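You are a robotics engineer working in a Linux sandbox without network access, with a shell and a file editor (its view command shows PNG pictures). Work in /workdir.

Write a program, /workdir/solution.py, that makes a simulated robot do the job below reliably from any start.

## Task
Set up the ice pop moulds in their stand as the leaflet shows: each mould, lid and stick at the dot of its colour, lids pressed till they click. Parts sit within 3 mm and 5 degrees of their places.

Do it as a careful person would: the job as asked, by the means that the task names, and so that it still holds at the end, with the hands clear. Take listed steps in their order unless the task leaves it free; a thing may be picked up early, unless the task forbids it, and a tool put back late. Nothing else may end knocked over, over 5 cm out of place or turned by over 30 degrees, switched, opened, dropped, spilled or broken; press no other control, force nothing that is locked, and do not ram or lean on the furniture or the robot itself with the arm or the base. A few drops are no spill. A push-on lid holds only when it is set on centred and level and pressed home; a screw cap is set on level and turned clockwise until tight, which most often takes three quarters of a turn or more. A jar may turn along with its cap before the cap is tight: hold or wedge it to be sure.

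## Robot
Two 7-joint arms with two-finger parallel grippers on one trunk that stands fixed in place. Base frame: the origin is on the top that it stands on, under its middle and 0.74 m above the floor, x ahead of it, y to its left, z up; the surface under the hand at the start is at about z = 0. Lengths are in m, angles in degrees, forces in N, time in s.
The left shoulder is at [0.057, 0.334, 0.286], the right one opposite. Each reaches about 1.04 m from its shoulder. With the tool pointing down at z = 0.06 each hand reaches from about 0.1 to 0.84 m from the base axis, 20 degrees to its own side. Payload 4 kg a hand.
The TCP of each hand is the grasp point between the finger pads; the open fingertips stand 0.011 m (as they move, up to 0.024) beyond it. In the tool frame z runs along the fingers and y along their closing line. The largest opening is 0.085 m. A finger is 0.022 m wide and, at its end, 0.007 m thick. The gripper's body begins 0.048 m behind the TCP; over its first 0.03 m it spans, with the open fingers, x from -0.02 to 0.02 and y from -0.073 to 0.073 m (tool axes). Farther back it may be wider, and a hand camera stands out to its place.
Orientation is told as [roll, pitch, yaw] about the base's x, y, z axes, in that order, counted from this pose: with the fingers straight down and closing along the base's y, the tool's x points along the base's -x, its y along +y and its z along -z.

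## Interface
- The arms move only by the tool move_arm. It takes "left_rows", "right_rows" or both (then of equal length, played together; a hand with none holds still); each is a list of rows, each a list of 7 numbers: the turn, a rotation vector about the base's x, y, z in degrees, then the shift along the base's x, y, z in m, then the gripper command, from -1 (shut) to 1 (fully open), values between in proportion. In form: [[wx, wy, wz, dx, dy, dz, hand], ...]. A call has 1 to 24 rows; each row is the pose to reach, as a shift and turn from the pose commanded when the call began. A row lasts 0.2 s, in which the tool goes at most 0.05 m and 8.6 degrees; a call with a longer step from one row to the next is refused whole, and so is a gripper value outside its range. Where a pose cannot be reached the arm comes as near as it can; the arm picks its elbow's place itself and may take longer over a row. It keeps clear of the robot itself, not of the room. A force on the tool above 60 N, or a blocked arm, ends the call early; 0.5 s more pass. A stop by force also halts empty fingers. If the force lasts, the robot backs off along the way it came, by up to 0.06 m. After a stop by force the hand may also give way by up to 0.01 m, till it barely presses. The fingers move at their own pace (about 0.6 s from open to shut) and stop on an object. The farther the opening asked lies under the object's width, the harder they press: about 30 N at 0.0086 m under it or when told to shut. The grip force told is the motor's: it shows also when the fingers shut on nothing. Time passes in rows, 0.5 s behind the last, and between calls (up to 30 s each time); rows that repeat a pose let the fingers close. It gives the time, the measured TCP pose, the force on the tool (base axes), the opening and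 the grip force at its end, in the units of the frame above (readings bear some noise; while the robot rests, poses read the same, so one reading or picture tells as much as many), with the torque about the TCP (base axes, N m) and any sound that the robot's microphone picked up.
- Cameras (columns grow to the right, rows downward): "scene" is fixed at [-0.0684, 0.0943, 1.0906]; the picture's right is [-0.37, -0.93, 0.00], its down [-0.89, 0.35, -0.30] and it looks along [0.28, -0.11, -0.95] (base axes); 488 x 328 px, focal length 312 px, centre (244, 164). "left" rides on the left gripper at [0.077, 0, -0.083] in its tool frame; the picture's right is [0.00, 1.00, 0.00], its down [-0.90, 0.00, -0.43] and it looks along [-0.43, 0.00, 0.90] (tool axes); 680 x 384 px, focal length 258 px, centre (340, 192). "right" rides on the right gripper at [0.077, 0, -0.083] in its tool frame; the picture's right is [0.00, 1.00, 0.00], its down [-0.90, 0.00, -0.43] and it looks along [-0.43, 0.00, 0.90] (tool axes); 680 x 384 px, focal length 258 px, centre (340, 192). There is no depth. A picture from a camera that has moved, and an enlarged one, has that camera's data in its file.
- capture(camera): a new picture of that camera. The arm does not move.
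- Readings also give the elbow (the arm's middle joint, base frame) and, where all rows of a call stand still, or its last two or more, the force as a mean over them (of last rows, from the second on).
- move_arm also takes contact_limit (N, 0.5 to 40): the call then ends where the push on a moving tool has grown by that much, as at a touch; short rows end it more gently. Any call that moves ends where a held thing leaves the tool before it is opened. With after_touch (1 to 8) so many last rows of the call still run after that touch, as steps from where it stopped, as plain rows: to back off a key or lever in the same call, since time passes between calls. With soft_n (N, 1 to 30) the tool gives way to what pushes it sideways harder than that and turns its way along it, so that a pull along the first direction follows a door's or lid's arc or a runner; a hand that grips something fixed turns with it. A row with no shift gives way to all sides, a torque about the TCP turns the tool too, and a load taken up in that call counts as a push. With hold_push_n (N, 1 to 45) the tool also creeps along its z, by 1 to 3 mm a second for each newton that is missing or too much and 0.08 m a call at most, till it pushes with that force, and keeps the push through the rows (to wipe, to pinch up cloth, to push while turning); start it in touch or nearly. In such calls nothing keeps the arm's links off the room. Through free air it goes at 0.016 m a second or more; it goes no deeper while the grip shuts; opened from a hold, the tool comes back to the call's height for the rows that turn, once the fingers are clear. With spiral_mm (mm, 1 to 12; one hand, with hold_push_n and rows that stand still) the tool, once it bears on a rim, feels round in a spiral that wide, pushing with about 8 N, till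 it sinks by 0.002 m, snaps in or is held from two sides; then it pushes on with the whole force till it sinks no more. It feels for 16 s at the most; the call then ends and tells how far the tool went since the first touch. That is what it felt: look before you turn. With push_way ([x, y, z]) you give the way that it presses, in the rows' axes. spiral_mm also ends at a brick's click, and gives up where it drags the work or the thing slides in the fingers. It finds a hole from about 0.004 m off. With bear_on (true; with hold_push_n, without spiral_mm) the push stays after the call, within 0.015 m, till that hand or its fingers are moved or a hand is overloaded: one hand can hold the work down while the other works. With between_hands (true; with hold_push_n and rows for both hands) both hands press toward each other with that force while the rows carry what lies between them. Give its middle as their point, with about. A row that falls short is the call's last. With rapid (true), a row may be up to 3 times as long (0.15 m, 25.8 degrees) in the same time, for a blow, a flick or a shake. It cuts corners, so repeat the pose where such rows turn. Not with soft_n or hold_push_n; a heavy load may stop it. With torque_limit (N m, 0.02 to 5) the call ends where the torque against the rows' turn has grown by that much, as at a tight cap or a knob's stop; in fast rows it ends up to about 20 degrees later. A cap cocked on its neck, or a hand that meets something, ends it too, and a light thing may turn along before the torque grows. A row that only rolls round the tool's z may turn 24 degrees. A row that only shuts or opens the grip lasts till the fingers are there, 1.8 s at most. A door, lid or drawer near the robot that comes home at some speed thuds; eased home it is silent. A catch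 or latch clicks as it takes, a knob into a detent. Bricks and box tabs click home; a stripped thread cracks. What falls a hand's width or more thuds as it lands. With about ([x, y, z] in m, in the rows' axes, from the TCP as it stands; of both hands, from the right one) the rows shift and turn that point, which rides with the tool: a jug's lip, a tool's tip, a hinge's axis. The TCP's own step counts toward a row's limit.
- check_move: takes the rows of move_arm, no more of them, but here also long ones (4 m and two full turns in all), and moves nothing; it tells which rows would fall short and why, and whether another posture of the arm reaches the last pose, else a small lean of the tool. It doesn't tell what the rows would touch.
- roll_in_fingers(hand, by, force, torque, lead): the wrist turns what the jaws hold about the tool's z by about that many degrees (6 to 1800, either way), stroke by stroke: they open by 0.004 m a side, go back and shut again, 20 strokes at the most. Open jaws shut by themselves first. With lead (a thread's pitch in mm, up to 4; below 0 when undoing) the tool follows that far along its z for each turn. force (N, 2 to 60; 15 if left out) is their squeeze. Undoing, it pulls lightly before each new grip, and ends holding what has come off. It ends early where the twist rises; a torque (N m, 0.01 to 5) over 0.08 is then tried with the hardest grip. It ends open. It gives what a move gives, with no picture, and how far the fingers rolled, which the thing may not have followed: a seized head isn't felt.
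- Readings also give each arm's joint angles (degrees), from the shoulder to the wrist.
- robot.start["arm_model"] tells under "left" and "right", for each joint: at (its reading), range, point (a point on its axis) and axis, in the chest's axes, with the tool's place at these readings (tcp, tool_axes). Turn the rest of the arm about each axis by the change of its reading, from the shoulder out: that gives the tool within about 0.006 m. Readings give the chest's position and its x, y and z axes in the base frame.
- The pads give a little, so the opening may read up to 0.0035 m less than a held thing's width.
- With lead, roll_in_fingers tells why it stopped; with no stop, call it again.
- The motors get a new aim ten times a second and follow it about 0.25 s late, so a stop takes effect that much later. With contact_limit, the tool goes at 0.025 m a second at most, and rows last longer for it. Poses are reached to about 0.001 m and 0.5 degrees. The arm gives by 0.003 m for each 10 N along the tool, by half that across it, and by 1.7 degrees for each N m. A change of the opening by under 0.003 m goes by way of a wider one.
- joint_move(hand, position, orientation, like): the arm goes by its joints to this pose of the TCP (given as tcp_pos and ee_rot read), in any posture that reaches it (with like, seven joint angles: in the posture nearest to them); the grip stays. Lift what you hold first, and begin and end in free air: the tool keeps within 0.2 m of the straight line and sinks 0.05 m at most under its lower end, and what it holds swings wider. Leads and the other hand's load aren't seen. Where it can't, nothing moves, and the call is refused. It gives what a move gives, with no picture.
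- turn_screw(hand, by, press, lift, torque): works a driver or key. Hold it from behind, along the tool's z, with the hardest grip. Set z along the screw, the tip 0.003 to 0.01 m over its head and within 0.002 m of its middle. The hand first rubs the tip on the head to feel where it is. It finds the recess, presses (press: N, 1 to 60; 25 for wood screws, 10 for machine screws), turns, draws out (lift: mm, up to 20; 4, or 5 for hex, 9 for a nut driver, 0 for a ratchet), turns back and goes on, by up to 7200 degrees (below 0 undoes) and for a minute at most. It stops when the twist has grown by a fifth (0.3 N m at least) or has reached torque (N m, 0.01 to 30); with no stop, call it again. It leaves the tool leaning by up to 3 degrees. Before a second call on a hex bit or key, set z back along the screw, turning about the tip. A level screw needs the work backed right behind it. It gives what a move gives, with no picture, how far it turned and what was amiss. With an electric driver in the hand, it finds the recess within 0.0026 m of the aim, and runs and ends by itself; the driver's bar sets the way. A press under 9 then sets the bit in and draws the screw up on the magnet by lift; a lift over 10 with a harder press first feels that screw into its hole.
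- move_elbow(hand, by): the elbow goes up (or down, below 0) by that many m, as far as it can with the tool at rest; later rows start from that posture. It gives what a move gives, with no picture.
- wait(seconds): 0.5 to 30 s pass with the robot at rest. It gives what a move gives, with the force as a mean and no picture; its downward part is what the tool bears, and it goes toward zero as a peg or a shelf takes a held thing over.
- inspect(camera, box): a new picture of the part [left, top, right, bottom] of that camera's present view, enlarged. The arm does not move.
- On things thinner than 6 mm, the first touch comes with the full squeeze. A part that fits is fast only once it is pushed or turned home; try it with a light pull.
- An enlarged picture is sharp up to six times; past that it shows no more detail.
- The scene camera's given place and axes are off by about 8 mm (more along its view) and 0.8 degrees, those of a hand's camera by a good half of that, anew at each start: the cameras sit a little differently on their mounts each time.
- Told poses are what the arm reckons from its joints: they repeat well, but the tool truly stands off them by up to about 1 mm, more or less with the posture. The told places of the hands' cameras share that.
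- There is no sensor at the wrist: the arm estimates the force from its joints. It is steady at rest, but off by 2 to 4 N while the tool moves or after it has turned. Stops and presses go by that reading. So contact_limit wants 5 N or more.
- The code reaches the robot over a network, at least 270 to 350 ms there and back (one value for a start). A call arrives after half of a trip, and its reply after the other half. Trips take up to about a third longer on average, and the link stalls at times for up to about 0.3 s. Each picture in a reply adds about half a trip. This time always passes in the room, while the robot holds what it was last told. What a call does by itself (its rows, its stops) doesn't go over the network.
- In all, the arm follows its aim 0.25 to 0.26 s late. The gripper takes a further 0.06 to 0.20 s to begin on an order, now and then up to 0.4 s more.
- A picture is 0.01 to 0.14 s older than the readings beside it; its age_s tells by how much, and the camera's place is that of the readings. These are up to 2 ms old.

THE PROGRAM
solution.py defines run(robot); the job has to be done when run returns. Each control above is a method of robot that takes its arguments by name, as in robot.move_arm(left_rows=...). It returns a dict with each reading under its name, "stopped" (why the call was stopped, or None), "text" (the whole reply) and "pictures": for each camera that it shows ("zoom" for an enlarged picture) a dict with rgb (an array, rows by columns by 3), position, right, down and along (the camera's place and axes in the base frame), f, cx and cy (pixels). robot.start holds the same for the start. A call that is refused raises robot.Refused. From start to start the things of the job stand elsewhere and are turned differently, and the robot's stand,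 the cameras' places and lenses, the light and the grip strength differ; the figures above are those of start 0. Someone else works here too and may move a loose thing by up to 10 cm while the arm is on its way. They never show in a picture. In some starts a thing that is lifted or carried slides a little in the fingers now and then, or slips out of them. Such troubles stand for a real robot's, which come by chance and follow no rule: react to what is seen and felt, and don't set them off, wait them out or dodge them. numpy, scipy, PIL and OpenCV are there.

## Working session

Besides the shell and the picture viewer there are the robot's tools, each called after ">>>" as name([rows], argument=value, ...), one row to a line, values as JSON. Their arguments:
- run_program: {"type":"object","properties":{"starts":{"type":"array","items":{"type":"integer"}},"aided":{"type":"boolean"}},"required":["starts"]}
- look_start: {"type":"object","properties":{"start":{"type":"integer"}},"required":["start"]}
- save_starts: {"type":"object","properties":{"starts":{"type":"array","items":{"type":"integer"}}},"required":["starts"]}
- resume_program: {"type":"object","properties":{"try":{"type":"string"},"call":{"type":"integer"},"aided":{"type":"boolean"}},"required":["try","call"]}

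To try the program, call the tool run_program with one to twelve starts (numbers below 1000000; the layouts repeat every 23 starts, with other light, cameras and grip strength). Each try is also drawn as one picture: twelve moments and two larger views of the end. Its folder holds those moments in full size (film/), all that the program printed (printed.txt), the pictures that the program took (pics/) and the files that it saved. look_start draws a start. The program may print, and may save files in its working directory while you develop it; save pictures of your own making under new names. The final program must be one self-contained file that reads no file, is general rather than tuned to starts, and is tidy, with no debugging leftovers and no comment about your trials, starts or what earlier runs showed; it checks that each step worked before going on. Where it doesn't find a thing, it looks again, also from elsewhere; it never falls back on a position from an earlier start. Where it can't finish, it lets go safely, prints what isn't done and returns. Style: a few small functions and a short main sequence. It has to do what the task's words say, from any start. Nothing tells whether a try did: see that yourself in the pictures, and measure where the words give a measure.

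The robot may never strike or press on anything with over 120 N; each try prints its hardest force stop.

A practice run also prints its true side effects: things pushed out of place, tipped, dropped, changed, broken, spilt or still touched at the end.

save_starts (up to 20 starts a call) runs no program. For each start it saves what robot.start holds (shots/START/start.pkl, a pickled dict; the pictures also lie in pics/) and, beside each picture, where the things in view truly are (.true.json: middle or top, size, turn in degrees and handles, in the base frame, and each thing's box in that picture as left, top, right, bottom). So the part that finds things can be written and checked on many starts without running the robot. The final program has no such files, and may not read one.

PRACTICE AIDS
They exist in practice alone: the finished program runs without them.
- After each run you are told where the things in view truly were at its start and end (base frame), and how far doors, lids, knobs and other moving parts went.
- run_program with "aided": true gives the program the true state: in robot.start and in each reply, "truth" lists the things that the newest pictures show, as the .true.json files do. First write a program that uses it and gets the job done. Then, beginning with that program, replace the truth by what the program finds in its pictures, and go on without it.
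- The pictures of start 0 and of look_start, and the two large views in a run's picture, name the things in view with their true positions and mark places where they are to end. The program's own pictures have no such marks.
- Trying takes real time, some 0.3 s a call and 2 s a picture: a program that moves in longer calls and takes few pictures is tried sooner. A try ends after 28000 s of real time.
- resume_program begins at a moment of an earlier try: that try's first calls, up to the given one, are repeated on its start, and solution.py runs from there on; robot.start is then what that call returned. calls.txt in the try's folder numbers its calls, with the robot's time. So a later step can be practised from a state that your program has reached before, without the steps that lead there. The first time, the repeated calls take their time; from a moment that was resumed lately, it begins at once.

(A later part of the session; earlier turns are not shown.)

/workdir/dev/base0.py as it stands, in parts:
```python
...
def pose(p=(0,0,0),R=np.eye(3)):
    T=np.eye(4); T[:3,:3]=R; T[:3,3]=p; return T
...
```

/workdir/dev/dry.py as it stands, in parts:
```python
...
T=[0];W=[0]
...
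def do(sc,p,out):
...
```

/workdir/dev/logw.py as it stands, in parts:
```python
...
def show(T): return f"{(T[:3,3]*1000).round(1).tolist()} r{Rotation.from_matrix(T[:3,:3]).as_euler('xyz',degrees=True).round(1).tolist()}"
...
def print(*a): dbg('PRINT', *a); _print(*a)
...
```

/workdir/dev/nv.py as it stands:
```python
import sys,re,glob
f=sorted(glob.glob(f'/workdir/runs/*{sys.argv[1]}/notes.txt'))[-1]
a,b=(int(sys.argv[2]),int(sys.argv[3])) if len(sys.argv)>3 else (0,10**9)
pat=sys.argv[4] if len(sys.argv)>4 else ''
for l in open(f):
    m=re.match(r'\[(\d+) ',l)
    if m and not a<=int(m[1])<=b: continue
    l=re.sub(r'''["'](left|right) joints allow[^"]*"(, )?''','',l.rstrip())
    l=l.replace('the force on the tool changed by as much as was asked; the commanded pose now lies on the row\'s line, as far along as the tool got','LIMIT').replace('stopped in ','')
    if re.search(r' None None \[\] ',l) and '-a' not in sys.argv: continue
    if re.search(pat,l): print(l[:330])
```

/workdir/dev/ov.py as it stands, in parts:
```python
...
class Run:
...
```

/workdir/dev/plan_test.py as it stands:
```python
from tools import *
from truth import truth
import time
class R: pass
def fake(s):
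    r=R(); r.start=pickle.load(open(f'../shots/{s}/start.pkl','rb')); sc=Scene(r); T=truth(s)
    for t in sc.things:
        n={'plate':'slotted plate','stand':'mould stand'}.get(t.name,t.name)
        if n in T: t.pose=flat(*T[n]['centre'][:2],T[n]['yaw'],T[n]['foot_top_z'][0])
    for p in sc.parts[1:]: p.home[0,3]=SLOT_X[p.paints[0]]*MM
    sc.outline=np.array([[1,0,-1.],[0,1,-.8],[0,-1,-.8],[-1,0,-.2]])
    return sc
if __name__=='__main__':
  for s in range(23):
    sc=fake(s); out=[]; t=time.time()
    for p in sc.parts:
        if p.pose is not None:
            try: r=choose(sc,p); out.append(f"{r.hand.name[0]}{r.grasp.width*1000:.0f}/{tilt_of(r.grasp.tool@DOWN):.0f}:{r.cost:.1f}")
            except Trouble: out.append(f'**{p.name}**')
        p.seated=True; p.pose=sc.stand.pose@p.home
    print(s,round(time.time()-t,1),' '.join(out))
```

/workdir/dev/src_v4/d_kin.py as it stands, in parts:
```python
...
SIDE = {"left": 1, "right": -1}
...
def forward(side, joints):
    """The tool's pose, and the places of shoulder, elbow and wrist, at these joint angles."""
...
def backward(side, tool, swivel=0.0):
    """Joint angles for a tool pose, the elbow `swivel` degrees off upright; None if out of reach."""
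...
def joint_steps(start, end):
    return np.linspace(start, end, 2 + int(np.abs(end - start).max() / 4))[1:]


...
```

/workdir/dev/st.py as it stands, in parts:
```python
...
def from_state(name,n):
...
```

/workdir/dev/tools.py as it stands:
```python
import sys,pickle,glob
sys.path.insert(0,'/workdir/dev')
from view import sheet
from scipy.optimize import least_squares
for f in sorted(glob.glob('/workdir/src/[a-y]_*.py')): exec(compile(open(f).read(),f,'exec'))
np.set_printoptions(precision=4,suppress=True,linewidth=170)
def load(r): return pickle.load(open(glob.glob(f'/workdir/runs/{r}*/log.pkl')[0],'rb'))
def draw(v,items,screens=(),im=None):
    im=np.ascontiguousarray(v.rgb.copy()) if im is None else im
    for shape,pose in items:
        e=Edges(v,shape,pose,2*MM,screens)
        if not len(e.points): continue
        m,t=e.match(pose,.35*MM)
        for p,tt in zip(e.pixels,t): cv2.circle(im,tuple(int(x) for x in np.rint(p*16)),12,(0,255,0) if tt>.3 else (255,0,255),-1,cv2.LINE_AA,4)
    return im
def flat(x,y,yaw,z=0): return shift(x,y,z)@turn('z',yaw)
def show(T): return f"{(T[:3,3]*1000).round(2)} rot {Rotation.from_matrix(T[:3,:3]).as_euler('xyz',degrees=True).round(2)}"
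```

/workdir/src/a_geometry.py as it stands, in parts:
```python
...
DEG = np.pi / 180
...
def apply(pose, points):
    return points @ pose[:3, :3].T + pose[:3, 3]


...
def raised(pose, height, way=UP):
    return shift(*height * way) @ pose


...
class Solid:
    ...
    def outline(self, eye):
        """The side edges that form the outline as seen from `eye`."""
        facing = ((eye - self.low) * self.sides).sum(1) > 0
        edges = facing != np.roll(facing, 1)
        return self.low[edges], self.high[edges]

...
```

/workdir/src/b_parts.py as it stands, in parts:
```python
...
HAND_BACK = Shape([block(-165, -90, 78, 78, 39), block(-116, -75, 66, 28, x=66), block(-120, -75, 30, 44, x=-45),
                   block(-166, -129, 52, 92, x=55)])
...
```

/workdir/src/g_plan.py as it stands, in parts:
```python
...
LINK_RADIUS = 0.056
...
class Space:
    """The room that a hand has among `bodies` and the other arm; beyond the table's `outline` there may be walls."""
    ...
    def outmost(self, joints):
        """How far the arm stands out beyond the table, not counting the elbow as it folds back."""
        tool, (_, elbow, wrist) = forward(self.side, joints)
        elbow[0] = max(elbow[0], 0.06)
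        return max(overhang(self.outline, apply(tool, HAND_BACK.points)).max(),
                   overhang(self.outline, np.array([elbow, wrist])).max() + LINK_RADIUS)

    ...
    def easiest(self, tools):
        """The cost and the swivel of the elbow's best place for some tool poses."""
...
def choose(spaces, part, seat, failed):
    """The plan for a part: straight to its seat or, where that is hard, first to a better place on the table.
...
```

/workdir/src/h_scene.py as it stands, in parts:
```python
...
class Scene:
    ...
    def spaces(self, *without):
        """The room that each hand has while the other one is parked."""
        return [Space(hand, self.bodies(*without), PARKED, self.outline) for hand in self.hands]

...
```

View /workdir/dev/a.png

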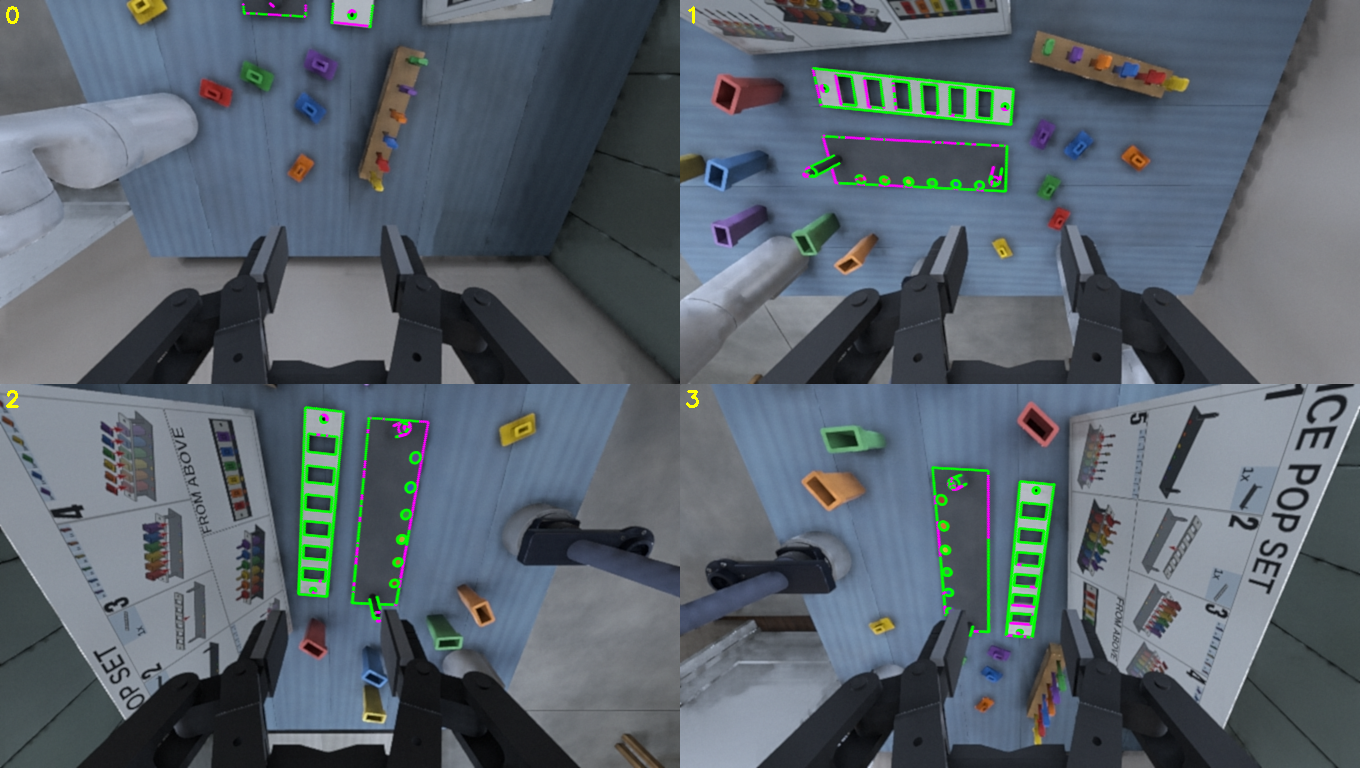

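```bash
cd /workdir/dev && python3 nv.py 024_start231 140 240 'choose|measure_load|8.0|PRINT|v[2-5] ' | cut -c1-200 | head -60; python3 nv.py 024_start231 600 645 'choose|measure_load|8.0|PRINT|v[2-5] ' | cut -c1-200 | head -40
```

```text
[148 t306] measure_load [-0.5, 0.0, 95.4] r[-180.0, 0.1, 179.9] q[43.0, 8.0, -2.0, 116.0, 1.0, 55.0, 48.0]
[149 t309]     left 8.0 None [] [0.2843, 0.1038, 0.1829] F [0.9, -0.1, -1.6] w 0.0499
[150 t309] measure_load [-0.4, 0.0, 95.3] r[-180.0, 0.0, 179.8] q[43.0, 11.0, -2.0, 120.0, 1.0, 49.0, 47.0]
[150 t309] fit PLATE v2 0.87 d[0.0, -0.1, -0.1] r[0.0, 0.0, 0.0]
[150 t309] fit PLATE v2 0.87 d[0.0, -0.1, -0.1] r[0.0, 0.0, 0.0]
[150 t309] fit PLATE v2 0.87 d[0.0, -0.1, -0.1] r[0.0, 0.0, 0.0]
[151 t314]     left 8.0 row 4 (left hand): LIMIT [] [0.2851, 0.1028, 0.1064] F [-0.8, 2.7, 1.7] w 0.0499
[154 t317] choose ==== orange mould right w50 o64 lean0 cost2.5 at [96.2, 132.3, 0.0] r[0.0, 0.0, -149.7]
[161 t335]     right 8.0 None [] [0.096, 0.1317, 0.0989] F [1.2, -1.1, -1.3] w 0.0648
[171 t350] measure_load [-0.2, -0.7, 96.0] r[179.5, -0.1, -179.9] q[58.0, 23.0, -3.0, 94.0, 2.0, 62.0, 26.0]
[172 t353]     right 8.0 None [] [0.2833, 0.0579, 0.1873] F [0.7, 1.5, 1.6] w 0.0499
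[173 t353] measure_load [-0.2, -0.7, 95.9] r[179.5, -0.1, -179.9] q[58.0, 25.0, -3.0, 97.0, 3.0, 57.0, 24.0]
[173 t353] fit PLATE v2 0.94 d[-0.1, -0.0, 0.1] r[0.1, -0.1, 0.0]
[174 t355]     right 8.0 None [] [0.2819, 0.0583, 0.1871] F [-1.3, -1.3, -0.4] w 0.0499
[175 t355] measure_load [-0.2, -0.6, 95.9] r[179.5, -0.1, -179.9] q[58.0, 25.0, -3.0, 98.0, 2.0, 57.0, 24.0]
[175 t355] fit PLATE v3 0.95 d[0.0, -0.0, -0.0] r[0.1, 0.0, 0.0]
[176 t356]     right 8.0 None [] [0.2837, 0.0585, 0.1878] F [1.8, -0.3, 0.5] w 0.0499
[177 t356] measure_load [-0.2, -0.7, 95.9] r[179.5, -0.1, -179.9] q[58.0, 25.0, -3.0, 97.0, 2.0, 57.0, 25.0]
[178 t358]     right 8.0 None [] [0.2819, 0.0576, 0.1873] F [1.3, 0.7, -2.1] w 0.0499
[179 t358] measure_load [-0.2, -0.6, 95.9] r[179.5, -0.1, -179.9] q[58.0, 25.0, -3.0, 98.0, 3.0, 57.0, 24.0]
[180 t360]     right 8.0 None [] [0.2826, 0.0586, 0.1861] F [-1.0, 0.1, -1.0] w 0.0499
[181 t364]     right 8.0 row 4 (right hand): LIMIT [] [0.2824, 0.0591, 0.11] F [0.3, -0.5, 0.1] w 0.0499
[186 t368] measure_load [-0.4, -0.7, 95.9] r[179.5, 0.1, -180.0] q[58.0, 23.0, -3.0, 94.0, 2.0, 62.0, 25.0]
[187 t371]     right 8.0 None [] [0.2824, 0.0589, 0.1868] F [-1.3, 1.7, 1.5] w 0.0499
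[188 t371] measure_load [-0.4, -0.7, 95.9] r[179.5, 0.1, -179.9] q[58.0, 25.0, -3.0, 98.0, 2.0, 56.0, 24.0]
[188 t371] fit PLATE v2 0.91 d[-0.0, -0.0, 0.1] r[0.1, -0.0, 0.0]
[189 t376]     right 8.0 row 3 (right hand): LIMIT [] [0.2829, 0.0583, 0.1103] F [-0.2, 1.7, -0.3] w 0.0499
[189 t376] PRINT orange mould: it doesn't go in
[194 t386] measure_load [-0.6, -0.5, 96.0] r[179.7, 0.2, 180.0] q[60.0, 37.0, -40.0, 96.0, 28.0, 58.0, -79.0]
[195 t390]     right 8.0 row 3 (right hand): LIMIT [] [0.096, 0.1313, 0.0988] F [0.4, -0.9, 2.2] w 0.0499
[209 t431] review v4 missing []
[209 t431] choose ==== orange mould right w50 o64 lean0 cost3.3 at [94.9, 130.9, -0.9] r[-0.1, -0.0, -148.9]
[214 t448]     right 8.0 None [] [0.0958, 0.1304, 0.0983] F [0.3, -3.7, -0.2] w 0.064
[224 t462] measure_load [-0.5, -0.4, 95.7] r[-179.7, -0.1, 0.1] q[58.0, 24.0, -2.0, 94.0, 1.0, 62.0, 26.0]
[225 t465]     right 8.0 None [] [0.283, 0.0588, 0.1871] F [-1.1, -0.2, -0.3] w 0.0499
[226 t465] measure_load [-0.5, -0.4, 95.7] r[-179.7, -0.1, 0.1] q[59.0, 25.0, -2.0, 97.0, 1.0, 57.0, 25.0]
[226 t465] fit PLATE v2 0.92 d[0.0, -0.0, 0.1] r[0.0, -0.1, 0.0]
[227 t466]     right 8.0 None [] [0.2829, 0.0586, 0.1872] F [-0.7, -1.1, -1.0] w 0.0499
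[228 t466] measure_load [-0.5, -0.4, 95.7] r[-179.7, -0.1, 0.1] q[59.0, 25.0, -2.0, 98.0, 2.0, 56.0, 26.0]
[228 t466] fit PLATE v3 0.93 d[-0.0, -0.1, -0.0] r[0.0, -0.0, 0.0]
[229 t472]     right 8.0 row 4 (right hand): LIMIT [] [0.2829, 0.0595, 0.1099] F [1.8, -1.4, 2.3] w 0.0499
[232 t473] measure_load [-0.5, -0.5, 95.7] r[-179.7, -0.1, 0.0] q[58.0, 24.0, -4.0, 94.0, 2.0, 62.0, 24.0]
[233 t476]     right 8.0 None [] [0.2828, 0.06, 0.1863] F [-0.2, -1.0, -2.2] w 0.0499
[234 t476] measure_load [-0.5, -0.4, 95.7] r[-179.7, -0.1, 0.1] q[58.0, 26.0, -4.0, 97.0, 2.0, 56.0, 25.0]
[234 t476] fit PLATE v2 0.91 d[0.0, -0.1, 0.2] r[0.1, -0.0, -0.0]
[235 t478]     right 8.0 None [] [0.283, 0.0586, 0.1876] F [1.1, 0.9, -1.1] w 0.0499
[236 t478] measure_load [-0.5, -0.4, 95.7] r[-179.7, -0.2, 0.1] q[58.0, 25.0, -4.0, 98.0, 2.0, 56.0, 24.0]
[236 t478] fit PLATE v3 0.93 d[-0.0, 0.0, 0.0] r[0.1, -0.0, 0.0]
[237 t483]     right 8.0 row 4 (right hand): LIMIT [] [0.2829, 0.0586, 0.1099] F [-1.0, -0.6, 2.7] w 0.0499
[237 t483] PRINT orange mould: it doesn't go in
[606 t1150] measure_load [-0.8, -0.4, 114.6] r[179.7, 0.2, -90.2] q[60.0, 21.0, -1.0, 89.0, 1.0, 70.0, -64.0]
[607 t1153]     right 8.0 None [] [0.2841, 0.058, 0.2339] F [1.0, 0.3, 0.9] w 0.0065
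[608 t1153] measure_load [-0.8, -0.4, 114.6] r[179.7, 0.2, -90.3] q[59.0, 23.0, -1.0, 92.0, 1.0, 66.0, -63.0]
[608 t1153] fit LID v2 0.87 d[0.1, 0.1, 0.3] r[0.3, 0.0, -0.0]
[608 t1153] fit LID v2 0.87 d[0.1, 0.1, 0.3] r[0.3, 0.0, -0.0]
[608 t1153] fit LID v2 0.87 d[0.1, 0.0, 0.3] r[0.3, 0.0, 0.0]
[609 t1158]     right 8.0 row 4 (right hand): LIMIT [] [0.284, 0.0575, 0.1546] F [-0.5, -3.2, 1.6] w 0.0065
[613 t1162] measure_load [-0.7, -0.2, 114.9] r[179.5, 0.1, -90.3] q[59.0, 21.0, -2.0, 88.0, 1.0, 70.0, -64.0]
[614 t1165]     right 8.0 None [] [0.2839, 0.0577, 0.2341] F [0.3, -1.1, -0.1] w 0.0065
[615 t1165] measure_load [-0.8, -0.2, 114.9] r[179.6, 0.1, -90.3] q[58.0, 23.0, -2.0, 92.0, 0.0, 66.0, -63.0]
[615 t1165] fit LID v2 0.77 d[0.0, -0.0, 0.5] r[0.1, -0.0, 0.0]
[615 t1165] fit LID v2 0.78 d[0.0, 0.0, 0.5] r[0.1, -0.0, 0.0]
[615 t1165] fit LID v2 0.78 d[0.0, -0.0, 0.5] r[0.1, -0.0, 0.0]
[616 t1170]     right 8.0 row 4 (right hand): LIMIT [] [0.284, 0.0576, 0.1546] F [1.0, -1.4, 0.0] w 0.0065
[619 t1173] choose ==== yellow stick right w6 o20 lean0 cost0.1 at [419.4, -415.4, 5.0] r[0.0, 0.0, 75.4]
[624 t1184]     right 8.0 None [] [0.4211, -0.4152, 0.1218] F [0.6, 1.7, 2.4] w 0.0208
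[633 t1196] measure_load [0.3, 0.5, 113.6] r[179.8, -0.3, -90.2] q[56.0, 16.0, -2.0, 96.0, 1.0, 68.0, -61.0]
[634 t1199]     right 8.0 None [] [0.2806, 0.0125, 0.233] F [-1.7, 0.1, -0.1] w 0.0065
[635 t1199] measure_load [0.4, 0.3, 113.5] r[179.8, -0.2, -90.2] q[56.0, 18.0, -2.0, 100.0, 1.0, 62.0, -61.0]
[635 t1199] fit LID v2 0.76 d[0.1, -0.3, 0.7] r[0.1, -0.0, 0.0]
[635 t1199] fit LID v2 0.76 d[0.1, -0.3, 0.7] r[0.1, -0.0, 0.0]
[635 t1199] fit LID v2 0.76 d[0.1, -0.3, 0.7] r[0.1, -0.0, 0.0]
[636 t1205]     right 8.0 row 4 (right hand): LIMIT [] [0.2801, 0.0121, 0.1541] F [1.4, -0.4, 0.3] w 0.0065
[640 t1208] measure_load [0.3, 0.2, 113.7] r[179.8, -0.1, -90.2] q[55.0, 16.0, -2.0, 97.0, 0.0, 67.0, -61.0]
[641 t1211]     right 8.0 None [] [0.2799, 0.0131, 0.2333] F [-0.8, -1.9, 2.1] w 0.0065
[642 t1211] measure_load [0.2, 0.2, 113.6] r[179.9, -0.2, -90.2] q[55.0, 18.0, -2.0, 100.0, 0.0, 62.0, -61.0]
[642 t1211] fit LID v2 0.77 d[-0.0, -0.2, 0.5] r[0.1, 0.0, 0.0]
[642 t1211] fit LID v2 0.77 d[-0.0, -0.2, 0.5] r[0.1, 0.0, 0.0]
[642 t1211] fit LID v2 0.77 d[-0.0, -0.2, 0.5] r[0.1, 0.0, 0.0]
[643 t1216]     right 8.0 row 4 (right hand): LIMIT [] [0.28, 0.0128, 0.154] F [0.3, 0.5, 0.4] w 0.0065
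[643 t1216] PRINT yellow stick: it doesn't go in
```

```bash
cd /workdir/dev && python3 nv.py 024_start226 70 260 'choose|examine|measure_load|8.0|PRINT|stopped|leant|blocked' | cut -c1-420 | head -50; python3 - <<'E'
from ov import *
r=Run('024_start226')
for i in range(196,222):
    n,kw,rep=r.log[i]
    if isinstance(rep,dict) and 'right_tcp_pos' in rep: print(i+1,n,kw.get('hand') or [k for k in kw if 'rows' in k],rep['right_tcp_pos'],rep['right_ee_rot'],rep['right_joint angles'],rep['right_elbow'])
print(r.log[213][2]['text'])
E
```

```text
[71 t174]     left 8.0 None [] [0.3037, 0.4082, 0.1011] F [-2.0, 1.0, 1.1] w 0.0436
[77 t182]     left None stopped (left hand): the held thing left the tool; the commanded pose is now the measured one [] [0.2639, 0.3295, 0.227] F [0.3, 1.1, 2.0] w 0.0
[77 t182] PRINT red mould: it is not between the fingers
[104 t247] examine red mould guess [265.0, 380.0, -10.0] r[0.0, 0.0, 0.0] -> [248.9, 345.9, 9.8] r[0.7, -86.8, -104.7]
[104 t247] examine    TRUE None got [259.0, 387.0, 12.0]
[104 t247] choose ==== red mould right w0 o0 lean101 cost24.5 at [248.9, 345.9, 9.8] r[0.7, -86.8, -104.7] RELAY [326.9, 300.9, 9.8] r[0.7, -86.8, -104.7]
[112 t274]     right 8.0 row 3 (right hand): LIMIT [] [0.2648, 0.4028, 0.0512] F [0.7, 0.3, 1.6] w 0.0
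[131 t306] examine red mould guess [326.9, 300.9, 9.8] r[0.7, -86.8, -104.7] -> [325.6, 301.4, 9.8] r[0.4, -86.6, -106.6]
[131 t306] examine    TRUE None got [337.0, 342.0, 12.0]
[131 t306] choose ==== red mould left w50 o64 lean80 cost19.9 at [325.6, 301.4, 9.8] r[0.4, -86.6, -106.6] RELAY [312.4, 272.2, 11.2] r[0.4, -86.6, 97.9]
[137 t334]     left 8.0 None [] [0.3482, 0.3783, 0.0292] F [0.9, 0.0, -1.0] w 0.0641
[145 t348] measure_load [-76.5, 0.1, 28.1] r[-179.9, 80.1, 180.0] q[31.0, 25.0, -1.0, 128.0, 11.0, 32.0, 40.0]
[146 t352]     left 8.0 None [] [0.3246, 0.1948, 0.0294] F [-1.1, -1.0, 4.0] w 0.05
[162 t376] examine red mould guess [312.4, 272.2, 11.2] r[0.4, -86.6, 97.9] -> [312.2, 272.2, 9.7] r[-4.7, 86.3, -86.2]
[162 t376] examine    TRUE None got [318.0, 231.0, 12.0]
[162 t376] choose ==== red mould right w50 o64 lean50 cost7.6 at [312.2, 272.2, 9.7] r[-4.7, 86.3, -86.2] RELAY [340.3, 389.9, 1.0] r[0.0, 0.0, 95.7]
[170 t400]     right 8.0 None [] [0.3248, 0.1886, 0.0267] F [0.2, 0.3, 0.4] w 0.0641
[180 t423]     right 8.0 None [] [0.3423, 0.3778, 0.0866] F [0.9, -0.3, 1.2] w 0.05
[198 t453] examine red mould guess [340.3, 389.9, 1.0] r[0.0, 0.0, 95.7] -> [335.7, 432.7, 9.8] r[10.3, 86.4, -73.7]
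[198 t453] examine    TRUE None got [340.0, 391.0, 12.0]
[198 t453] choose ==== red mould right w50 o64 lean50 cost6.8 at [335.7, 432.7, 9.8] r[10.3, 86.4, -73.7] RELAY [506.6, -162.1, 1.0] r[0.0, 0.0, 141.0]
[207 t476]     right 8.0 None [] [0.3449, 0.3488, 0.0266] F [-1.0, 0.3, 0.5] w 0.0641
[214 t498]     right None stopped (right hand): the arm was blocked (upper arm on something outside); the commanded pose is now the measured one ['the right upper arm leant on something, up to 65 N'] [0.5105, -0.1519, 0.3024] F [-1.6, -1.7, 0.8] w 0.05
[214 t498] PRINT red mould: the right hand was held up
[215 t502]     right None None ['the right upper arm leant on something, up to 8 N'] [0.4392, 0.1659, 0.1956] F [-1.3, 0.2, 0.6] w 0.05
[218 t508] measure_load [55.0, -0.1, 70.2] r[179.9, -45.0, -179.9] q[55.0, 55.0, -6.0, 76.0, -41.0, 26.0, 73.0]
[219 t512]     right 8.0 None [] [0.3458, 0.3484, 0.0272] F [-1.5, -3.5, 3.6] w 0.05
[234 t548] choose ==== red mould right w50 o64 lean50 cost7.7 at [335.7, 434.4, 9.7] r[8.0, 86.2, -75.8] RELAY [340.3, 389.9, 1.0] r[0.0, 0.0, 95.7]
[241 t573]     right 8.0 None [] [0.3455, 0.3499, 0.027] F [-0.1, 0.0, 1.0] w 0.0641
[249 t590] measure_load [-60.1, 0.3, 64.2] r[179.6, -50.6, 0.3] q[32.0, 64.0, -52.0, 80.0, 45.0, 12.0, 10.0]
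[250 t594]     right 8.0 None [] [0.3419, 0.3788, 0.0873] F [-1.0, -0.8, 1.8] w 0.05
197 joint_move left [0.3447, -0.4069, 0.7217] [0.0, 50.1, 165.0] [-15.1, -20.3, 0.3, 60.7, -0.2, 89.5, 0.4] [-0.082, -0.2969, 0.68]
199 joint_move left [0.3448, -0.4068, 0.7216] [0.0, 50.1, 165.1] [-15.1, -20.3, 0.3, 60.7, -0.2, 89.5, 0.4] [-0.082, -0.2969, 0.68]
200 joint_move left [0.3448, -0.4067, 0.7216] [0.0, 50.1, 165.1] [-15.1, -20.3, 0.3, 60.6, -0.2, 89.5, 0.4] [-0.082, -0.2969, 0.68]
201 move_arm ['right_rows'] [0.3447, -0.4067, 0.7217] [0.0, 50.2, 165.0] [-15.1, -20.3, 0.3, 60.7, -0.2, 89.5, 0.4] [-0.082, -0.2969, 0.68]
202 joint_move right [0.3448, -0.4068, 0.7217] [0.0, 50.1, 165.0] [-15.1, -20.3, 0.3, 60.7, -0.2, 89.5, 0.4] [-0.082, -0.2969, 0.68]
203 joint_move right [0.5637, -0.0411, 0.5197] [3.1, 41.5, -127.9] [18.4, 11.0, -2.8, 69.5, -18.8, 62.4, 33.1] [0.138, -0.3099, 0.699]
204 joint_move right [0.3477, 0.3172, 0.1899] [0.7, 36.6, -83.5] [55.3, 42.4, -2.3, 77.9, -36.7, 35.5, 65.5] [0.2259, -0.1001, 0.597]
205 move_arm ['right_rows'] [0.3474, 0.3173, 0.066] [0.6, 36.6, -83.5] [49.5, 53.9, -12.7, 82.6, -40.3, 20.0, 77.0] [0.2849, -0.0759, 0.5352]
207 move_arm ['right_rows'] [0.3449, 0.3488, 0.0266] [1.0, 36.2, -83.3] [52.8, 60.0, -11.2, 76.3, -39.4, 19.2, 75.1] [0.2841, -0.0429, 0.497]
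209 move_arm ['right_rows'] [0.3449, 0.3485, 0.0267] [1.0, 36.2, -83.3] [52.7, 60.0, -11.4, 76.4, -39.5, 19.2, 75.2] [0.285, -0.044, 0.497]
210 move_arm ['right_rows'] [0.3473, 0.3207, 0.0626] [1.0, 36.2, -83.3] [50.8, 54.2, -11.1, 81.8, -41.1, 20.5, 77.1] [0.2789, -0.0692, 0.5329]
211 move_arm ['right_rows'] [0.3473, 0.3219, 0.1528] [1.0, 36.2, -83.3] [54.5, 45.7, -4.7, 78.9, -36.8, 31.1, 67.3] [0.2391, -0.0878, 0.58]
212 joint_move right [0.3469, 0.3225, 0.3372] [0.8, 36.2, -83.4] [56.3, 36.1, -1.5, 61.0, -25.0, 55.6, 48.3] [0.2021, -0.1269, 0.626]
213 joint_move right [0.1729, 0.277, 0.478] [-43.5, 4.7, -127.8] [48.2, 35.0, -28.4, 45.4, -24.0, 84.8, -17.2] [0.2238, -0.1559, 0.6319]
214 joint_move right [0.5105, -0.1519, 0.3024] [-1.2, -49.0, 143.8] [-13.2, 59.0, -53.3, 46.7, -1.2, 111.2, -67.5] [0.4068, -0.42, 0.5071]
215 joint_move right [0.4392, 0.1659, 0.1956] [-39.6, -7.0, -145.6] [23.1, 54.4, -26.3, 59.3, -19.8, 72.8, -1.2] [0.3759, -0.202, 0.5328]
216 joint_move right [0.3451, 0.3487, 0.1522] [0.6, 36.3, -83.7] [58.6, 48.1, 0.0, 73.6, -39.1, 34.1, 65.7] [0.228, -0.0649, 0.567]
217 move_arm ['right_rows'] [0.3447, 0.3491, 0.0756] [0.6, 36.3, -83.3] [55.3, 54.9, -6.2, 75.8, -41.0, 25.5, 72.8] [0.2597, -0.05, 0.5279]
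219 move_arm ['right_rows'] [0.3458, 0.3484, 0.0272] [0.6, 41.4, -83.2] [45.1, 62.2, -22.3, 79.8, -44.0, 12.4, 87.1] [0.326, -0.071, 0.484]
220 move_arm ['right_rows'] [0.3457, 0.3471, 0.024] [1.0, 41.1, -83.0] [45.4, 62.3, -22.0, 80.0, -43.9, 12.0, 87.1] [0.325, -0.07, 0.4839]
221 move_arm ['right_rows'] [0.3488, 0.3142, 0.0615] [1.0, 41.1, -83.0] [42.2, 56.2, -22.6, 86.3, -46.2, 13.0, 89.5] [0.3222, -0.101, 0.5218]
222 move_arm ['right_rows'] [0.3485, 0.3143, 0.1446] [1.0, 41.1, -83.0] [46.8, 46.5, -14.2, 84.7, -43.0, 23.4, 78.9] [0.2719, -0.112, 0.5771]
t: 497.8
left_tcp_pos: [0.3454, 0.4062, 0.722]
left_ee_rot: [-0.1, 50.0, -165.2]
left_force: [0.4, -0.5, -1.1]
left_ft_torque: [-0.08, 0.18, 0.13]
left_opening: 0.085
left_finger_force: 0.0
left_joint angles: [-13.2, -20.1, 0.7, 60.3, 0.9, 89.8, -0.4]
left_elbow: [-0.0819, 0.302, 0.6811]
right_tcp_pos: [0.5105, -0.1519, 0.3024]
right_ee_rot: [-1.2, -49.0, 143.8]
right_force: [-1.6, -1.7, 0.8]
right_ft_torque: [-0.01, 0.04, -0.49]
right_opening: 0.05
right_finger_force: 31.2
right_joint angles: [-13.2, 59.0, -53.3, 46.7, -1.2, 111.2, -67.5]
right_elbow: [0.4068, -0.42, 0.5071]
the right upper arm leant on something, up to 65 N
chest position: [0.0, -0.0, 0.2858]
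chest axes: [[1.0, -0.0001, 0.0001], [0.0001, 1.0, -0.0001], [-0.0001, 0.0001, 1.0]]
hardest press of base, trunk or arm so far: 62 N
stops so far: 1
stopped (right hand): the arm was blocked (upper arm on something outside); the commanded pose is now the measured one
```

View /workdir/runs/024_start226/film.png

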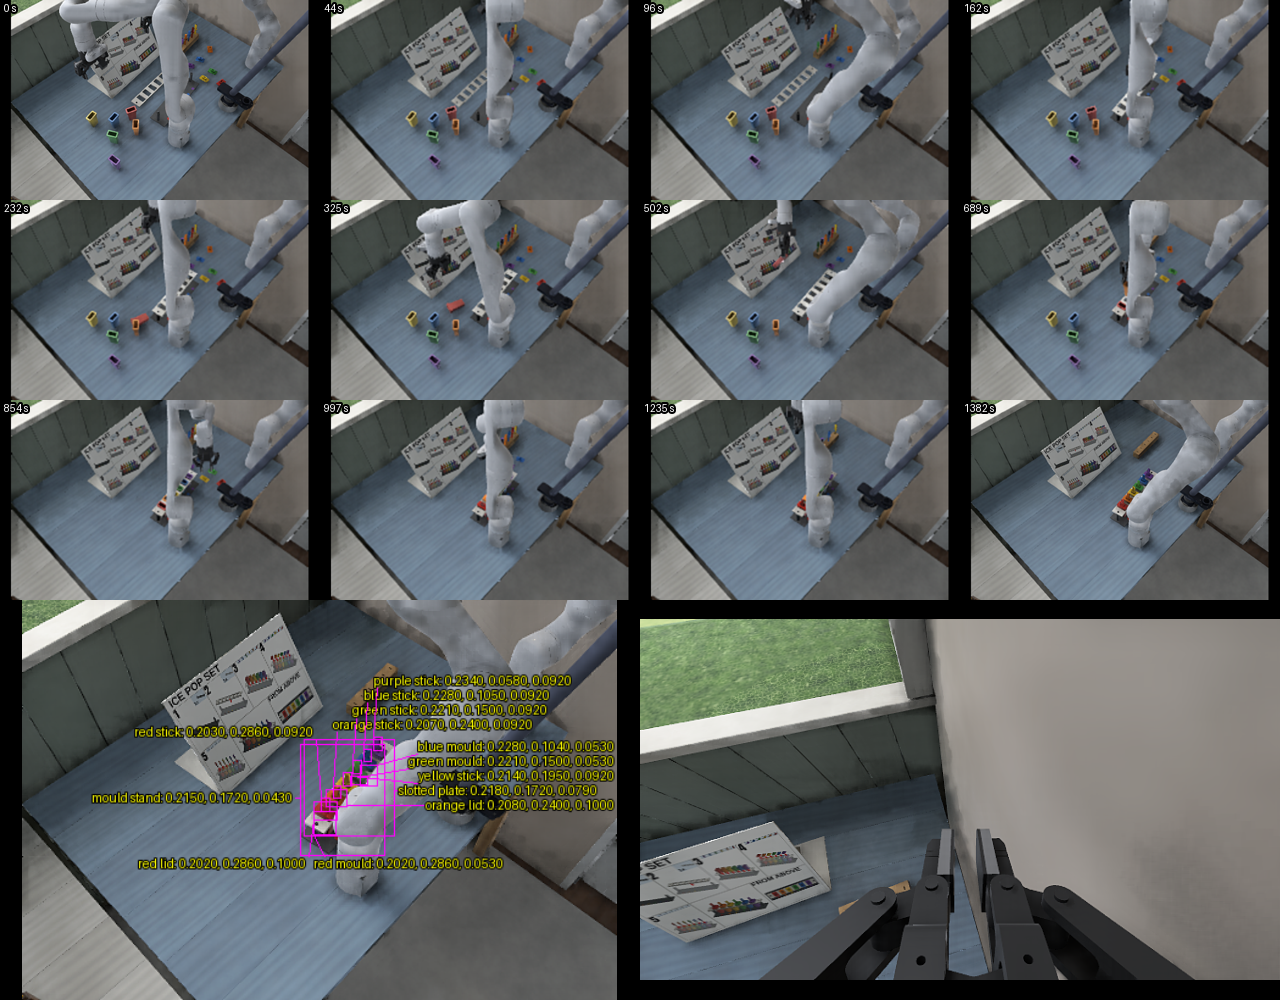

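```bash
cd /workdir/dev && sed -n '/^def table_outline/,/^def [a-z_]*(.*$/p;/^def overhang/,/^$/p' ../src/e_search.py; cat ../src/d_kin.py; cat > om.py <<'E'
from tools import *
import re
for d in sorted(glob.glob('/workdir/runs/02[2-9]_*')):
    L=pickle.load(open(d+'/log.pkl','rb')); outline=np.array(list(L['states'].values())[0]['outline'])
    res={}
    for i,(n,kw,rep) in enumerate(L['log']):
        if n not in('move_arm','joint_move') or not isinstance(rep,dict): continue
        h=kw.get('hand') or ('left' if 'left_rows' in kw else 'right')
        j=np.array(rep[h+'_joint angles']); tool,(_,el,wr)=forward(SIDE[h],j); el=el.copy(); el[0]=max(el[0],.06)
        for k,pts,r in(('hand',apply(tool,HAND_BACK.points),0),('elbow',el[None],LINK_RADIUS),('wrist',wr[None],LINK_RADIUS)):
            o=pts@outline[:,:2].T.copy() if 0 else pts[:,:2]@outline[:,:2].T+outline[:,2]
            v=o.max()+r; e=outline[o.max(0).argmax()]
            key=k
            if i>35 and v>res.get(key,(-9,))[0]: res[key]=(round(v,3),i+1,h[0],int(np.arctan2(e[1],e[0])/DEG))
    print(d[-3:],int(d[-3:])%23,[(int(np.arctan2(e[1],e[0])/DEG),round(-e[2],2)) for e in outline] if '-o' in sys.argv else '',res)
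E
python3 om.py | sed 's/np.float64//g'
```

```text
def table_outline(views):
    """The sides of the table top as seen, as rows (a, b, c) with a x + b y + c below zero on it."""
    xs, ys = np.arange(-0.2, 1.1, 0.01), np.arange(-1.0, 1.0, 0.01)
    top = np.uint8(paint_shares(views, paint_masks([TABLE], views, COLUMNS), xs, ys, 0) > 0.45)
    i, j = np.nonzero(cv2.erode(top, np.ones((3, 3), np.uint8)))
    return ConvexHull(np.vstack([np.c_[xs[i], ys[j]], [[-0.1, 0.42], [-0.1, -0.42]]])).equations


def overhang(outline, points):
def overhang(outline, points):
    """How far the points lie beyond the table's sides."""
    return (points[..., :2] @ outline[:, :2].T + outline[:, 2]).max(-1)



# ---------------------------------------------------------------- the arms' geometry

SIDE = {"left": 1, "right": -1}
UPPER_ARM, FOREARM, HAND = 0.4208, 0.3143, 0.3095
JOINT_LIMITS = np.array([165, 115, 165, 141, 165, 112, 160])


def shoulder(side):
    return np.array([0.06, 0.33 * side, 0.285])


def rot(axis, degrees):
    c, s = np.cos(degrees * DEG), np.sin(degrees * DEG)
    return np.array([[c, 0, s], [0, 1, 0], [-s, 0, c]] if axis == "y" else [[c, -s, 0], [s, c, 0], [0, 0, 1]])


def forward(side, joints):
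    """The tool's pose, and the places of shoulder, elbow and wrist, at these joint angles."""
    q = joints * [-side, 1, side, 1, side, 1, side]
    upper = rot("z", q[0]) @ rot("y", q[1])
    lower = upper @ rot("z", q[2]) @ rot("y", q[3])
    elbow = shoulder(side) + UPPER_ARM * upper[:, 2]
    wrist = elbow + FOREARM * lower[:, 2]
    tool = np.eye(4)
    tool[:3, :3] = lower @ rot("z", q[4]) @ rot("y", q[5]) @ rot("z", q[6] + 180)
    tool[:3, 3] = wrist + HAND * tool[:3, 2]
    return tool, np.array([shoulder(side), elbow, wrist])


def backward(side, tool, swivel=0.0):
    """Joint angles for a tool pose, the elbow `swivel` degrees off upright; None if out of reach."""
    line = tool[:3, 3] - HAND * tool[:3, 2] - shoulder(side)
    length = np.linalg.norm(line)
    if not 0.2 < length < UPPER_ARM + FOREARM - 0.012:
        return None
    ahead = line / length
    aside = unit(np.cross(UP, ahead))
    outward = np.cos(swivel * DEG) * np.cross(ahead, aside) + np.sin(swivel * DEG) * aside
    cosine = (UPPER_ARM ** 2 + length ** 2 - FOREARM ** 2) / (2 * UPPER_ARM * length)
    upper = cosine * ahead + np.sqrt(1 - cosine ** 2) * outward
    sense = 1 if upper[:2] @ ahead[:2] >= 0 else -1
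    q = [np.arctan2(sense * upper[1], sense * upper[0]) / DEG, sense * np.arccos(upper[2]) / DEG]
    frame = rot("z", q[0]) @ rot("y", q[1])
    for direction in (unit(line - UPPER_ARM * upper), tool[:3, 2]):
        x, y, z = frame.T @ direction
        q += [np.arctan2(y, x) / DEG, np.arccos(np.clip(z, -1, 1)) / DEG]
        frame = frame @ rot("z", q[-2]) @ rot("y", q[-1])
    x, y, _ = frame.T @ tool[:3, 0]
    joints = np.array(q + [np.arctan2(-y, -x) / DEG]) * [-side, 1, side, 1, side, 1, side]
    return joints if (np.abs(joints) <= JOINT_LIMITS).all() else None


def joint_steps(start, end):
    return np.linspace(start, end, 2 + int(np.abs(end - start).max() / 4))[1:]


def upright_tool(x, y, z, yaw):
    return shift(x, y, z) @ turn("z", yaw) @ DOWN
200 16  {'hand': ((0.014), 170, 'l', 90), 'elbow': ((-0.047), 118, 'l', 92), 'wrist': ((0.02), 170, 'l', 90)}
201 17  {'hand': ((0.038), 548, 'l', 90), 'elbow': ((0.004), 167, 'l', 92), 'wrist': ((0.049), 548, 'l', 90)}
202 18  {'hand': ((-0.029), 268, 'l', 90), 'elbow': ((-0.073), 69, 'l', 92), 'wrist': ((-0.052), 296, 'r', -90)}
203 19  {'hand': ((0.013), 96, 'r', -89), 'elbow': ((-0.045), 539, 'r', -93), 'wrist': ((-0.027), 538, 'r', -89)}
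204 20  {'hand': ((-0.019), 260, 'r', -90), 'elbow': ((-0.104), 72, 'r', -180), 'wrist': ((-0.053), 260, 'r', -90)}
205 21  {'hand': ((0.012), 402, 'l', 90), 'elbow': ((-0.034), 402, 'l', 90), 'wrist': ((0.015), 402, 'l', 90)}
206 22  {'hand': ((-0.081), 374, 'r', -90), 'elbow': ((-0.104), 37, 'l', -180), 'wrist': ((-0.09), 374, 'r', -90)}
207 0  {'hand': ((-0.03), 65, 'l', 90), 'elbow': ((-0.078), 66, 'l', 92), 'wrist': ((-0.063), 65, 'l', 92)}
208 1  {'hand': ((-0.025), 114, 'l', 90), 'elbow': ((-0.104), 65, 'r', -180), 'wrist': ((-0.03), 115, 'l', 90)}
209 2  {'hand': ((-0.037), 312, 'r', -90), 'elbow': ((-0.092), 317, 'r', -90), 'wrist': ((-0.037), 312, 'r', -90)}
210 3  {'hand': ((-0.041), 247, 'l', -180), 'elbow': ((-0.071), 224, 'r', -90), 'wrist': ((-0.056), 224, 'r', -90)}
211 4  {'hand': ((0.026), 340, 'l', 90), 'elbow': ((-0.019), 578, 'r', -90), 'wrist': ((0.007), 578, 'r', -90)}
212 5  {'hand': ((-0.015), 291, 'r', -90), 'elbow': ((-0.054), 295, 'r', -90), 'wrist': ((0.002), 291, 'r', -90)}
213 6  {'hand': ((-0.029), 65, 'l', 90), 'elbow': ((-0.078), 66, 'l', 92), 'wrist': ((-0.063), 304, 'l', 92)}
214 7  {'hand': ((0.02), 177, 'l', 90), 'elbow': ((-0.05), 95, 'l', 90), 'wrist': ((-0.017), 177, 'l', 90)}
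215 8  {'hand': ((0.001), 270, 'l', 0), 'elbow': ((-0.047), 278, 'l', 90), 'wrist': ((-0.016), 278, 'l', 90)}
216 9  {'hand': ((0.011), 408, 'l', 90), 'elbow': ((-0.063), 298, 'r', -90), 'wrist': ((0.021), 406, 'l', 90)}
217 10  {'hand': ((-0.004), 219, 'r', -90), 'elbow': ((-0.046), 363, 'l', 90), 'wrist': ((-0.01), 224, 'r', -90)}
218 11  {'hand': ((-0.047), 220, 'r', -90), 'elbow': ((-0.104), 63, 'r', -180), 'wrist': ((-0.081), 220, 'r', -90)}
219 12  {'hand': ((0.004), 329, 'r', -180), 'elbow': ((0.005), 336, 'r', -90), 'wrist': ((0.02), 329, 'r', -168)}
220 13  {'hand': ((-0.07), 185, 'l', 90), 'elbow': ((-0.099), 143, 'l', 90), 'wrist': ((-0.024), 145, 'l', 90)}
221 14  {'hand': ((-0.051), 247, 'r', -90), 'elbow': ((-0.084), 194, 'l', 92), 'wrist': ((-0.042), 247, 'r', -90)}
222 15  {'hand': ((0.021), 401, 'l', 90), 'elbow': ((-0.038), 379, 'l', 90), 'wrist': ((-0.017), 444, 'l', 90)}
223 16  {'hand': ((-0.021), 215, 'l', -180), 'elbow': ((-0.076), 243, 'r', -90), 'wrist': ((-0.001), 237, 'r', -180)}
224 17  {'hand': ((-0.03), 73, 'l', 90), 'elbow': ((-0.077), 74, 'l', 92), 'wrist': ((-0.063), 73, 'l', 92)}
225 18  {'hand': ((-0.029), 266, 'l', 90), 'elbow': ((-0.074), 70, 'l', 93), 'wrist': ((-0.053), 294, 'r', -90)}
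226 19  {'hand': ((0.02), 682, 'r', -89), 'elbow': ((0.048), 214, 'r', -89), 'wrist': ((-0.017), 682, 'r', -89)}
227 20  {'hand': ((-0.083), 343, 'l', -180), 'elbow': ((-0.104), 66, 'r', -180), 'wrist': ((-0.103), 424, 'r', -90)}
228 21  {'hand': ((0.0), 290, 'r', -90), 'elbow': ((-0.104), 233, 'r', -180), 'wrist': ((-0.034), 290, 'r', -90)}
229 22  {'hand': ((-0.073), 379, 'r', -90), 'elbow': ((-0.104), 37, 'l', -180), 'wrist': ((-0.083), 379, 'r', -90)}
230 0  {'hand': ((-0.029), 129, 'l', 90), 'elbow': ((-0.077), 69, 'l', 92), 'wrist': ((-0.062), 129, 'l', 92)}
231 1  {'hand': ((-0.03), 282, 'l', 90), 'elbow': ((-0.042), 782, 'r', -90), 'wrist': ((-0.01), 783, 'r', -90)}
232 2  {'hand': ((-0.038), 229, 'r', -90), 'elbow': ((-0.091), 227, 'r', -90), 'wrist': ((-0.037), 229, 'r', -90)}
233 3  {'hand': ((-0.04), 261, 'l', -180), 'elbow': ((-0.075), 239, 'r', -90), 'wrist': ((-0.06), 237, 'r', -90)}
234 4  {'hand': ((-0.019), 252, 'l', -180), 'elbow': ((-0.104), 63, 'r', -180), 'wrist': ((-0.023), 227, 'r', -90)}
235 5  {'hand': ((-0.014), 305, 'r', -90), 'elbow': ((-0.05), 301, 'r', -90), 'wrist': ((0.004), 299, 'r', -90)}
```

```bash
cd /workdir/dev && cat st.py | head -40; cat dry.py | head -70
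```

```text
from dry import *
import os
def from_state(name,n):
    d=sorted(glob.glob(f'/workdir/runs/*{name}'))[-1]
    S=(pickle.load(open(d+'/states.pkl','rb')) if os.path.exists(d+'/states.pkl') else pickle.load(open(d+'/log.pkl','rb'))['states'])[n]
    sc=scene(0)
    for t in sc.things:
        pose,seated,home=S['things'][t.name]; t.pose=None if pose is None else np.array(pose)
        if home is not None: t.seated,t.home=seated,np.array(home)
    sc.outline=np.array(S['outline']); sc.slots=S['slots']; sc.by={t.name:t for t in sc.things}; return sc
# kinematic dry run: no pictures, perfect arm
import tools, sys, time
from tools import *
from plan_test import fake
T=[0];W=[0]
def sw(side,q):
    tool,(s,e,w)=forward(side,np.array(q)); a=unit(w-s); aside=unit(np.cross(UP,a)); return np.degrees(np.arctan2((e-s)@aside,(e-s)@np.cross(a,aside)))
def follow(self,path,speed=1.0,**o):
    P=spaced([self.pose,*path],speed); T[0]+=.2*len(P)*(1 if 'contact_limit' not in o else 4)+.9; self.pose=path[-1]
    q=backward(self.side,self.pose,sw(self.side,self.joints))
    if q is not None: self.joints=q
    self.opening=max((self.grip+1)*.0425,W[0] if self.load else 0); return True
Hand.follow=follow
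def swing(self,q): T[0]+=.9+np.abs(q-self.joints).max()/20; self.pose=forward(self.side,q)[0]; self.joints=q
Hand.swing=swing
Hand.look=lambda *a:None
def scene(s):
    sc=fake(s)
    import json; (x,y),yaw=json.load(open('/workdir/dev/leaf.json'))[str(s%23)]; sc.leaflet.pose=flat(x/1000,y/1000,yaw)
    for h in sc.hands: h.swing(PARKED); h.set_opening(.05)
    return sc
def do(sc,p,out):
    for k in range(5):
        r,direct=choose(sc.spaces(p),p,sc.stand.pose@p.home,[]); h=r.space.hand; W[0]=r.grasp.width
        out.append(f"{r.cost:.0f}"+('' if direct else f'R{tilt_of(r.goal):.0f}'))
        sc.park(sc.other(h)); h.set_opening(r.opening); sc.travel(h,raised(p.pose@r.grasp.tool,HOVER,r.way)); h.go([p.pose@r.grasp.tool]); h.held=inv(r.grasp.tool); h.load=p; p.pose=None; h.set_opening(0); h.go([raised(h.pose,.045,r.way)])
        g=r.goal@r.grasp.tool; sc.travel(h,raised(g,p.kind.depth+.035 if direct else HOVER)); h.go([g]); h.load=None; h.set_opening(r.grasp.width+RELEASE); h.rise(.045)
        if direct: return
        p.pose=r.goal
        if p.shape is LID and tilt_of(r.goal)<50: p.pose=flat(*r.goal[:2,3],yaw_of(r.goal))
if __name__=='__main__':
  for s in (eval(sys.argv[1]) if len(sys.argv)>1 else range(23)):
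    sc=scene(s); t=time.time(); out=[]
    n=[len(sc.visit(h,sc.stations(h,st))) for st in STATIONS for h in sc.hands]
    T[0]=0
    for p in sc.parts:
        if p.pose is not None:
          try: do(sc,p,out)
          except Trouble as e:
            out.append(f'[{p.name} {e}]')
            for h in sc.hands: h.load=None; h.swing(PARKED)
        p.seated=True; p.pose=sc.stand.pose@p.home
    print(s,n,round(T[0]),round(time.time()-t,1),' '.join(out),flush=True)
```

```bash
cd /workdir/dev && cat > o6.py <<'E'
from st import *
L=pickle.load(open(glob.glob('/workdir/runs/024_start226')[0]+'/log.pkl','rb'))
print([k for k in L['states'] if 100<k<260])
for n in (162,198,234):
    sc=from_state('024_start226',n); p=sc.by['red mould']
    r,direct=choose(sc.spaces(p),p,sc.stand.pose@p.home,[]); h=r.space.hand
    print(n,h.name,r.cost,show(r.goal))
    g=r.goal@r.grasp.tool
    for z in (0,.05,.1,.15,.2,.25):
        c,s=r.space.easiest([g,raised(g,z)]); q=backward(h.side,raised(g,z),s)
        print('  ',z,round(c,2),s,None if q is None else round(r.space.outmost(q),3))
    T[0]=0; out=[]
    o=Space.route
    def route(s,goal):
        w=o(s,goal); print('   route',s.hand.name,[round(s.outmost(q),3) for q in w],max(round(s.outmost(q),3) for a,b in zip(w,w[1:]) for q in joint_steps(a,b)),forward(s.side,w[-1])[0][:3,3]); return w
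    Space.route=route
    try: do(sc,p,out)
    except Trouble as e: print(e)
    Space.route=o
    print(out)
E
python3 o6.py
```

```text
[104, 115, 131, 148, 162, 182, 198, 234, 252]
162 right 7.594664470112722 [340.31 389.87   1.  ] rot [ 0.    0.   95.65]
   0 0.78 0 -0.294
   0.05 0.88 0 -0.282
   0.1 1.04 0 -0.271
   0.15 0.98 0 -0.26
   0.2 0.8 0 -0.251
   0.25 0.69 0 -0.244
   route right [np.float64(0.019), np.float64(-0.047), np.float64(-0.198)] 0.009 [0.3296 0.1576 0.1447]
   route right [np.float64(-0.197), np.float64(-0.176), np.float64(-0.223), np.float64(-0.257)] -0.176 [0.3414 0.3789 0.2572]
   route right [np.float64(-0.281), np.float64(-0.271), np.float64(-0.068), np.float64(0.019)] 0.019 [ 0.3451 -0.4064  0.7222]
   route left [np.float64(-0.104), np.float64(-0.114), np.float64(-0.255)] -0.104 [0.3409 0.3842 0.1488]
   route left [np.float64(-0.193), np.float64(-0.167), np.float64(-0.141)] -0.141 [0.2044 0.2794 0.2228]
['8R0', '3']
198 right 6.811641654100872 [ 506.58 -162.09    1.  ] rot [  0.     0.   140.98]
   0 0.06 0 -0.041
   0.05 0.1 0 -0.041
   0.1 0.28 0 -0.04
   0.15 0.89 0 -0.04
   0.2 6.87 -50 0.073
   0.25 inf -50 None
   route right [np.float64(0.019), np.float64(0.019), np.float64(-0.063), np.float64(-0.259)] 0.019 [0.3474 0.3172 0.19  ]
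   route right [np.float64(-0.267), np.float64(-0.247), np.float64(-0.226), np.float64(0.071)] 0.071 [ 0.5151 -0.169   0.2973]
   route right [np.float64(0.094), np.float64(0.031), np.float64(-0.113)] 0.089 [ 0.5066 -0.1621  0.1463]
   route right [np.float64(-0.101), np.float64(-0.158), np.float64(-0.176)] -0.107 [0.2036 0.2851 0.2203]
['7R0', '2']
234 right 6.8098606352523126 [ 506.58 -162.09    1.  ] rot [  0.     0.   140.98]
   0 0.06 0 -0.041
   0.05 0.1 0 -0.041
   0.1 0.28 0 -0.04
   0.15 0.89 0 -0.04
   0.2 6.87 -50 0.073
   0.25 inf -50 None
   route right [np.float64(0.019), np.float64(0.019), np.float64(-0.063), np.float64(-0.26)] 0.019 [0.3476 0.3191 0.1899]
   route right [np.float64(-0.268), np.float64(-0.239), np.float64(-0.192), np.float64(0.071)] 0.071 [ 0.5151 -0.169   0.2976]
   route right [np.float64(0.094), np.float64(0.031), np.float64(-0.113)] 0.089 [ 0.5066 -0.1621  0.1463]
   route right [np.float64(-0.101), np.float64(-0.187), np.float64(-0.176)] -0.108 [0.2018 0.2856 0.2203]
['7R0', '2']
```

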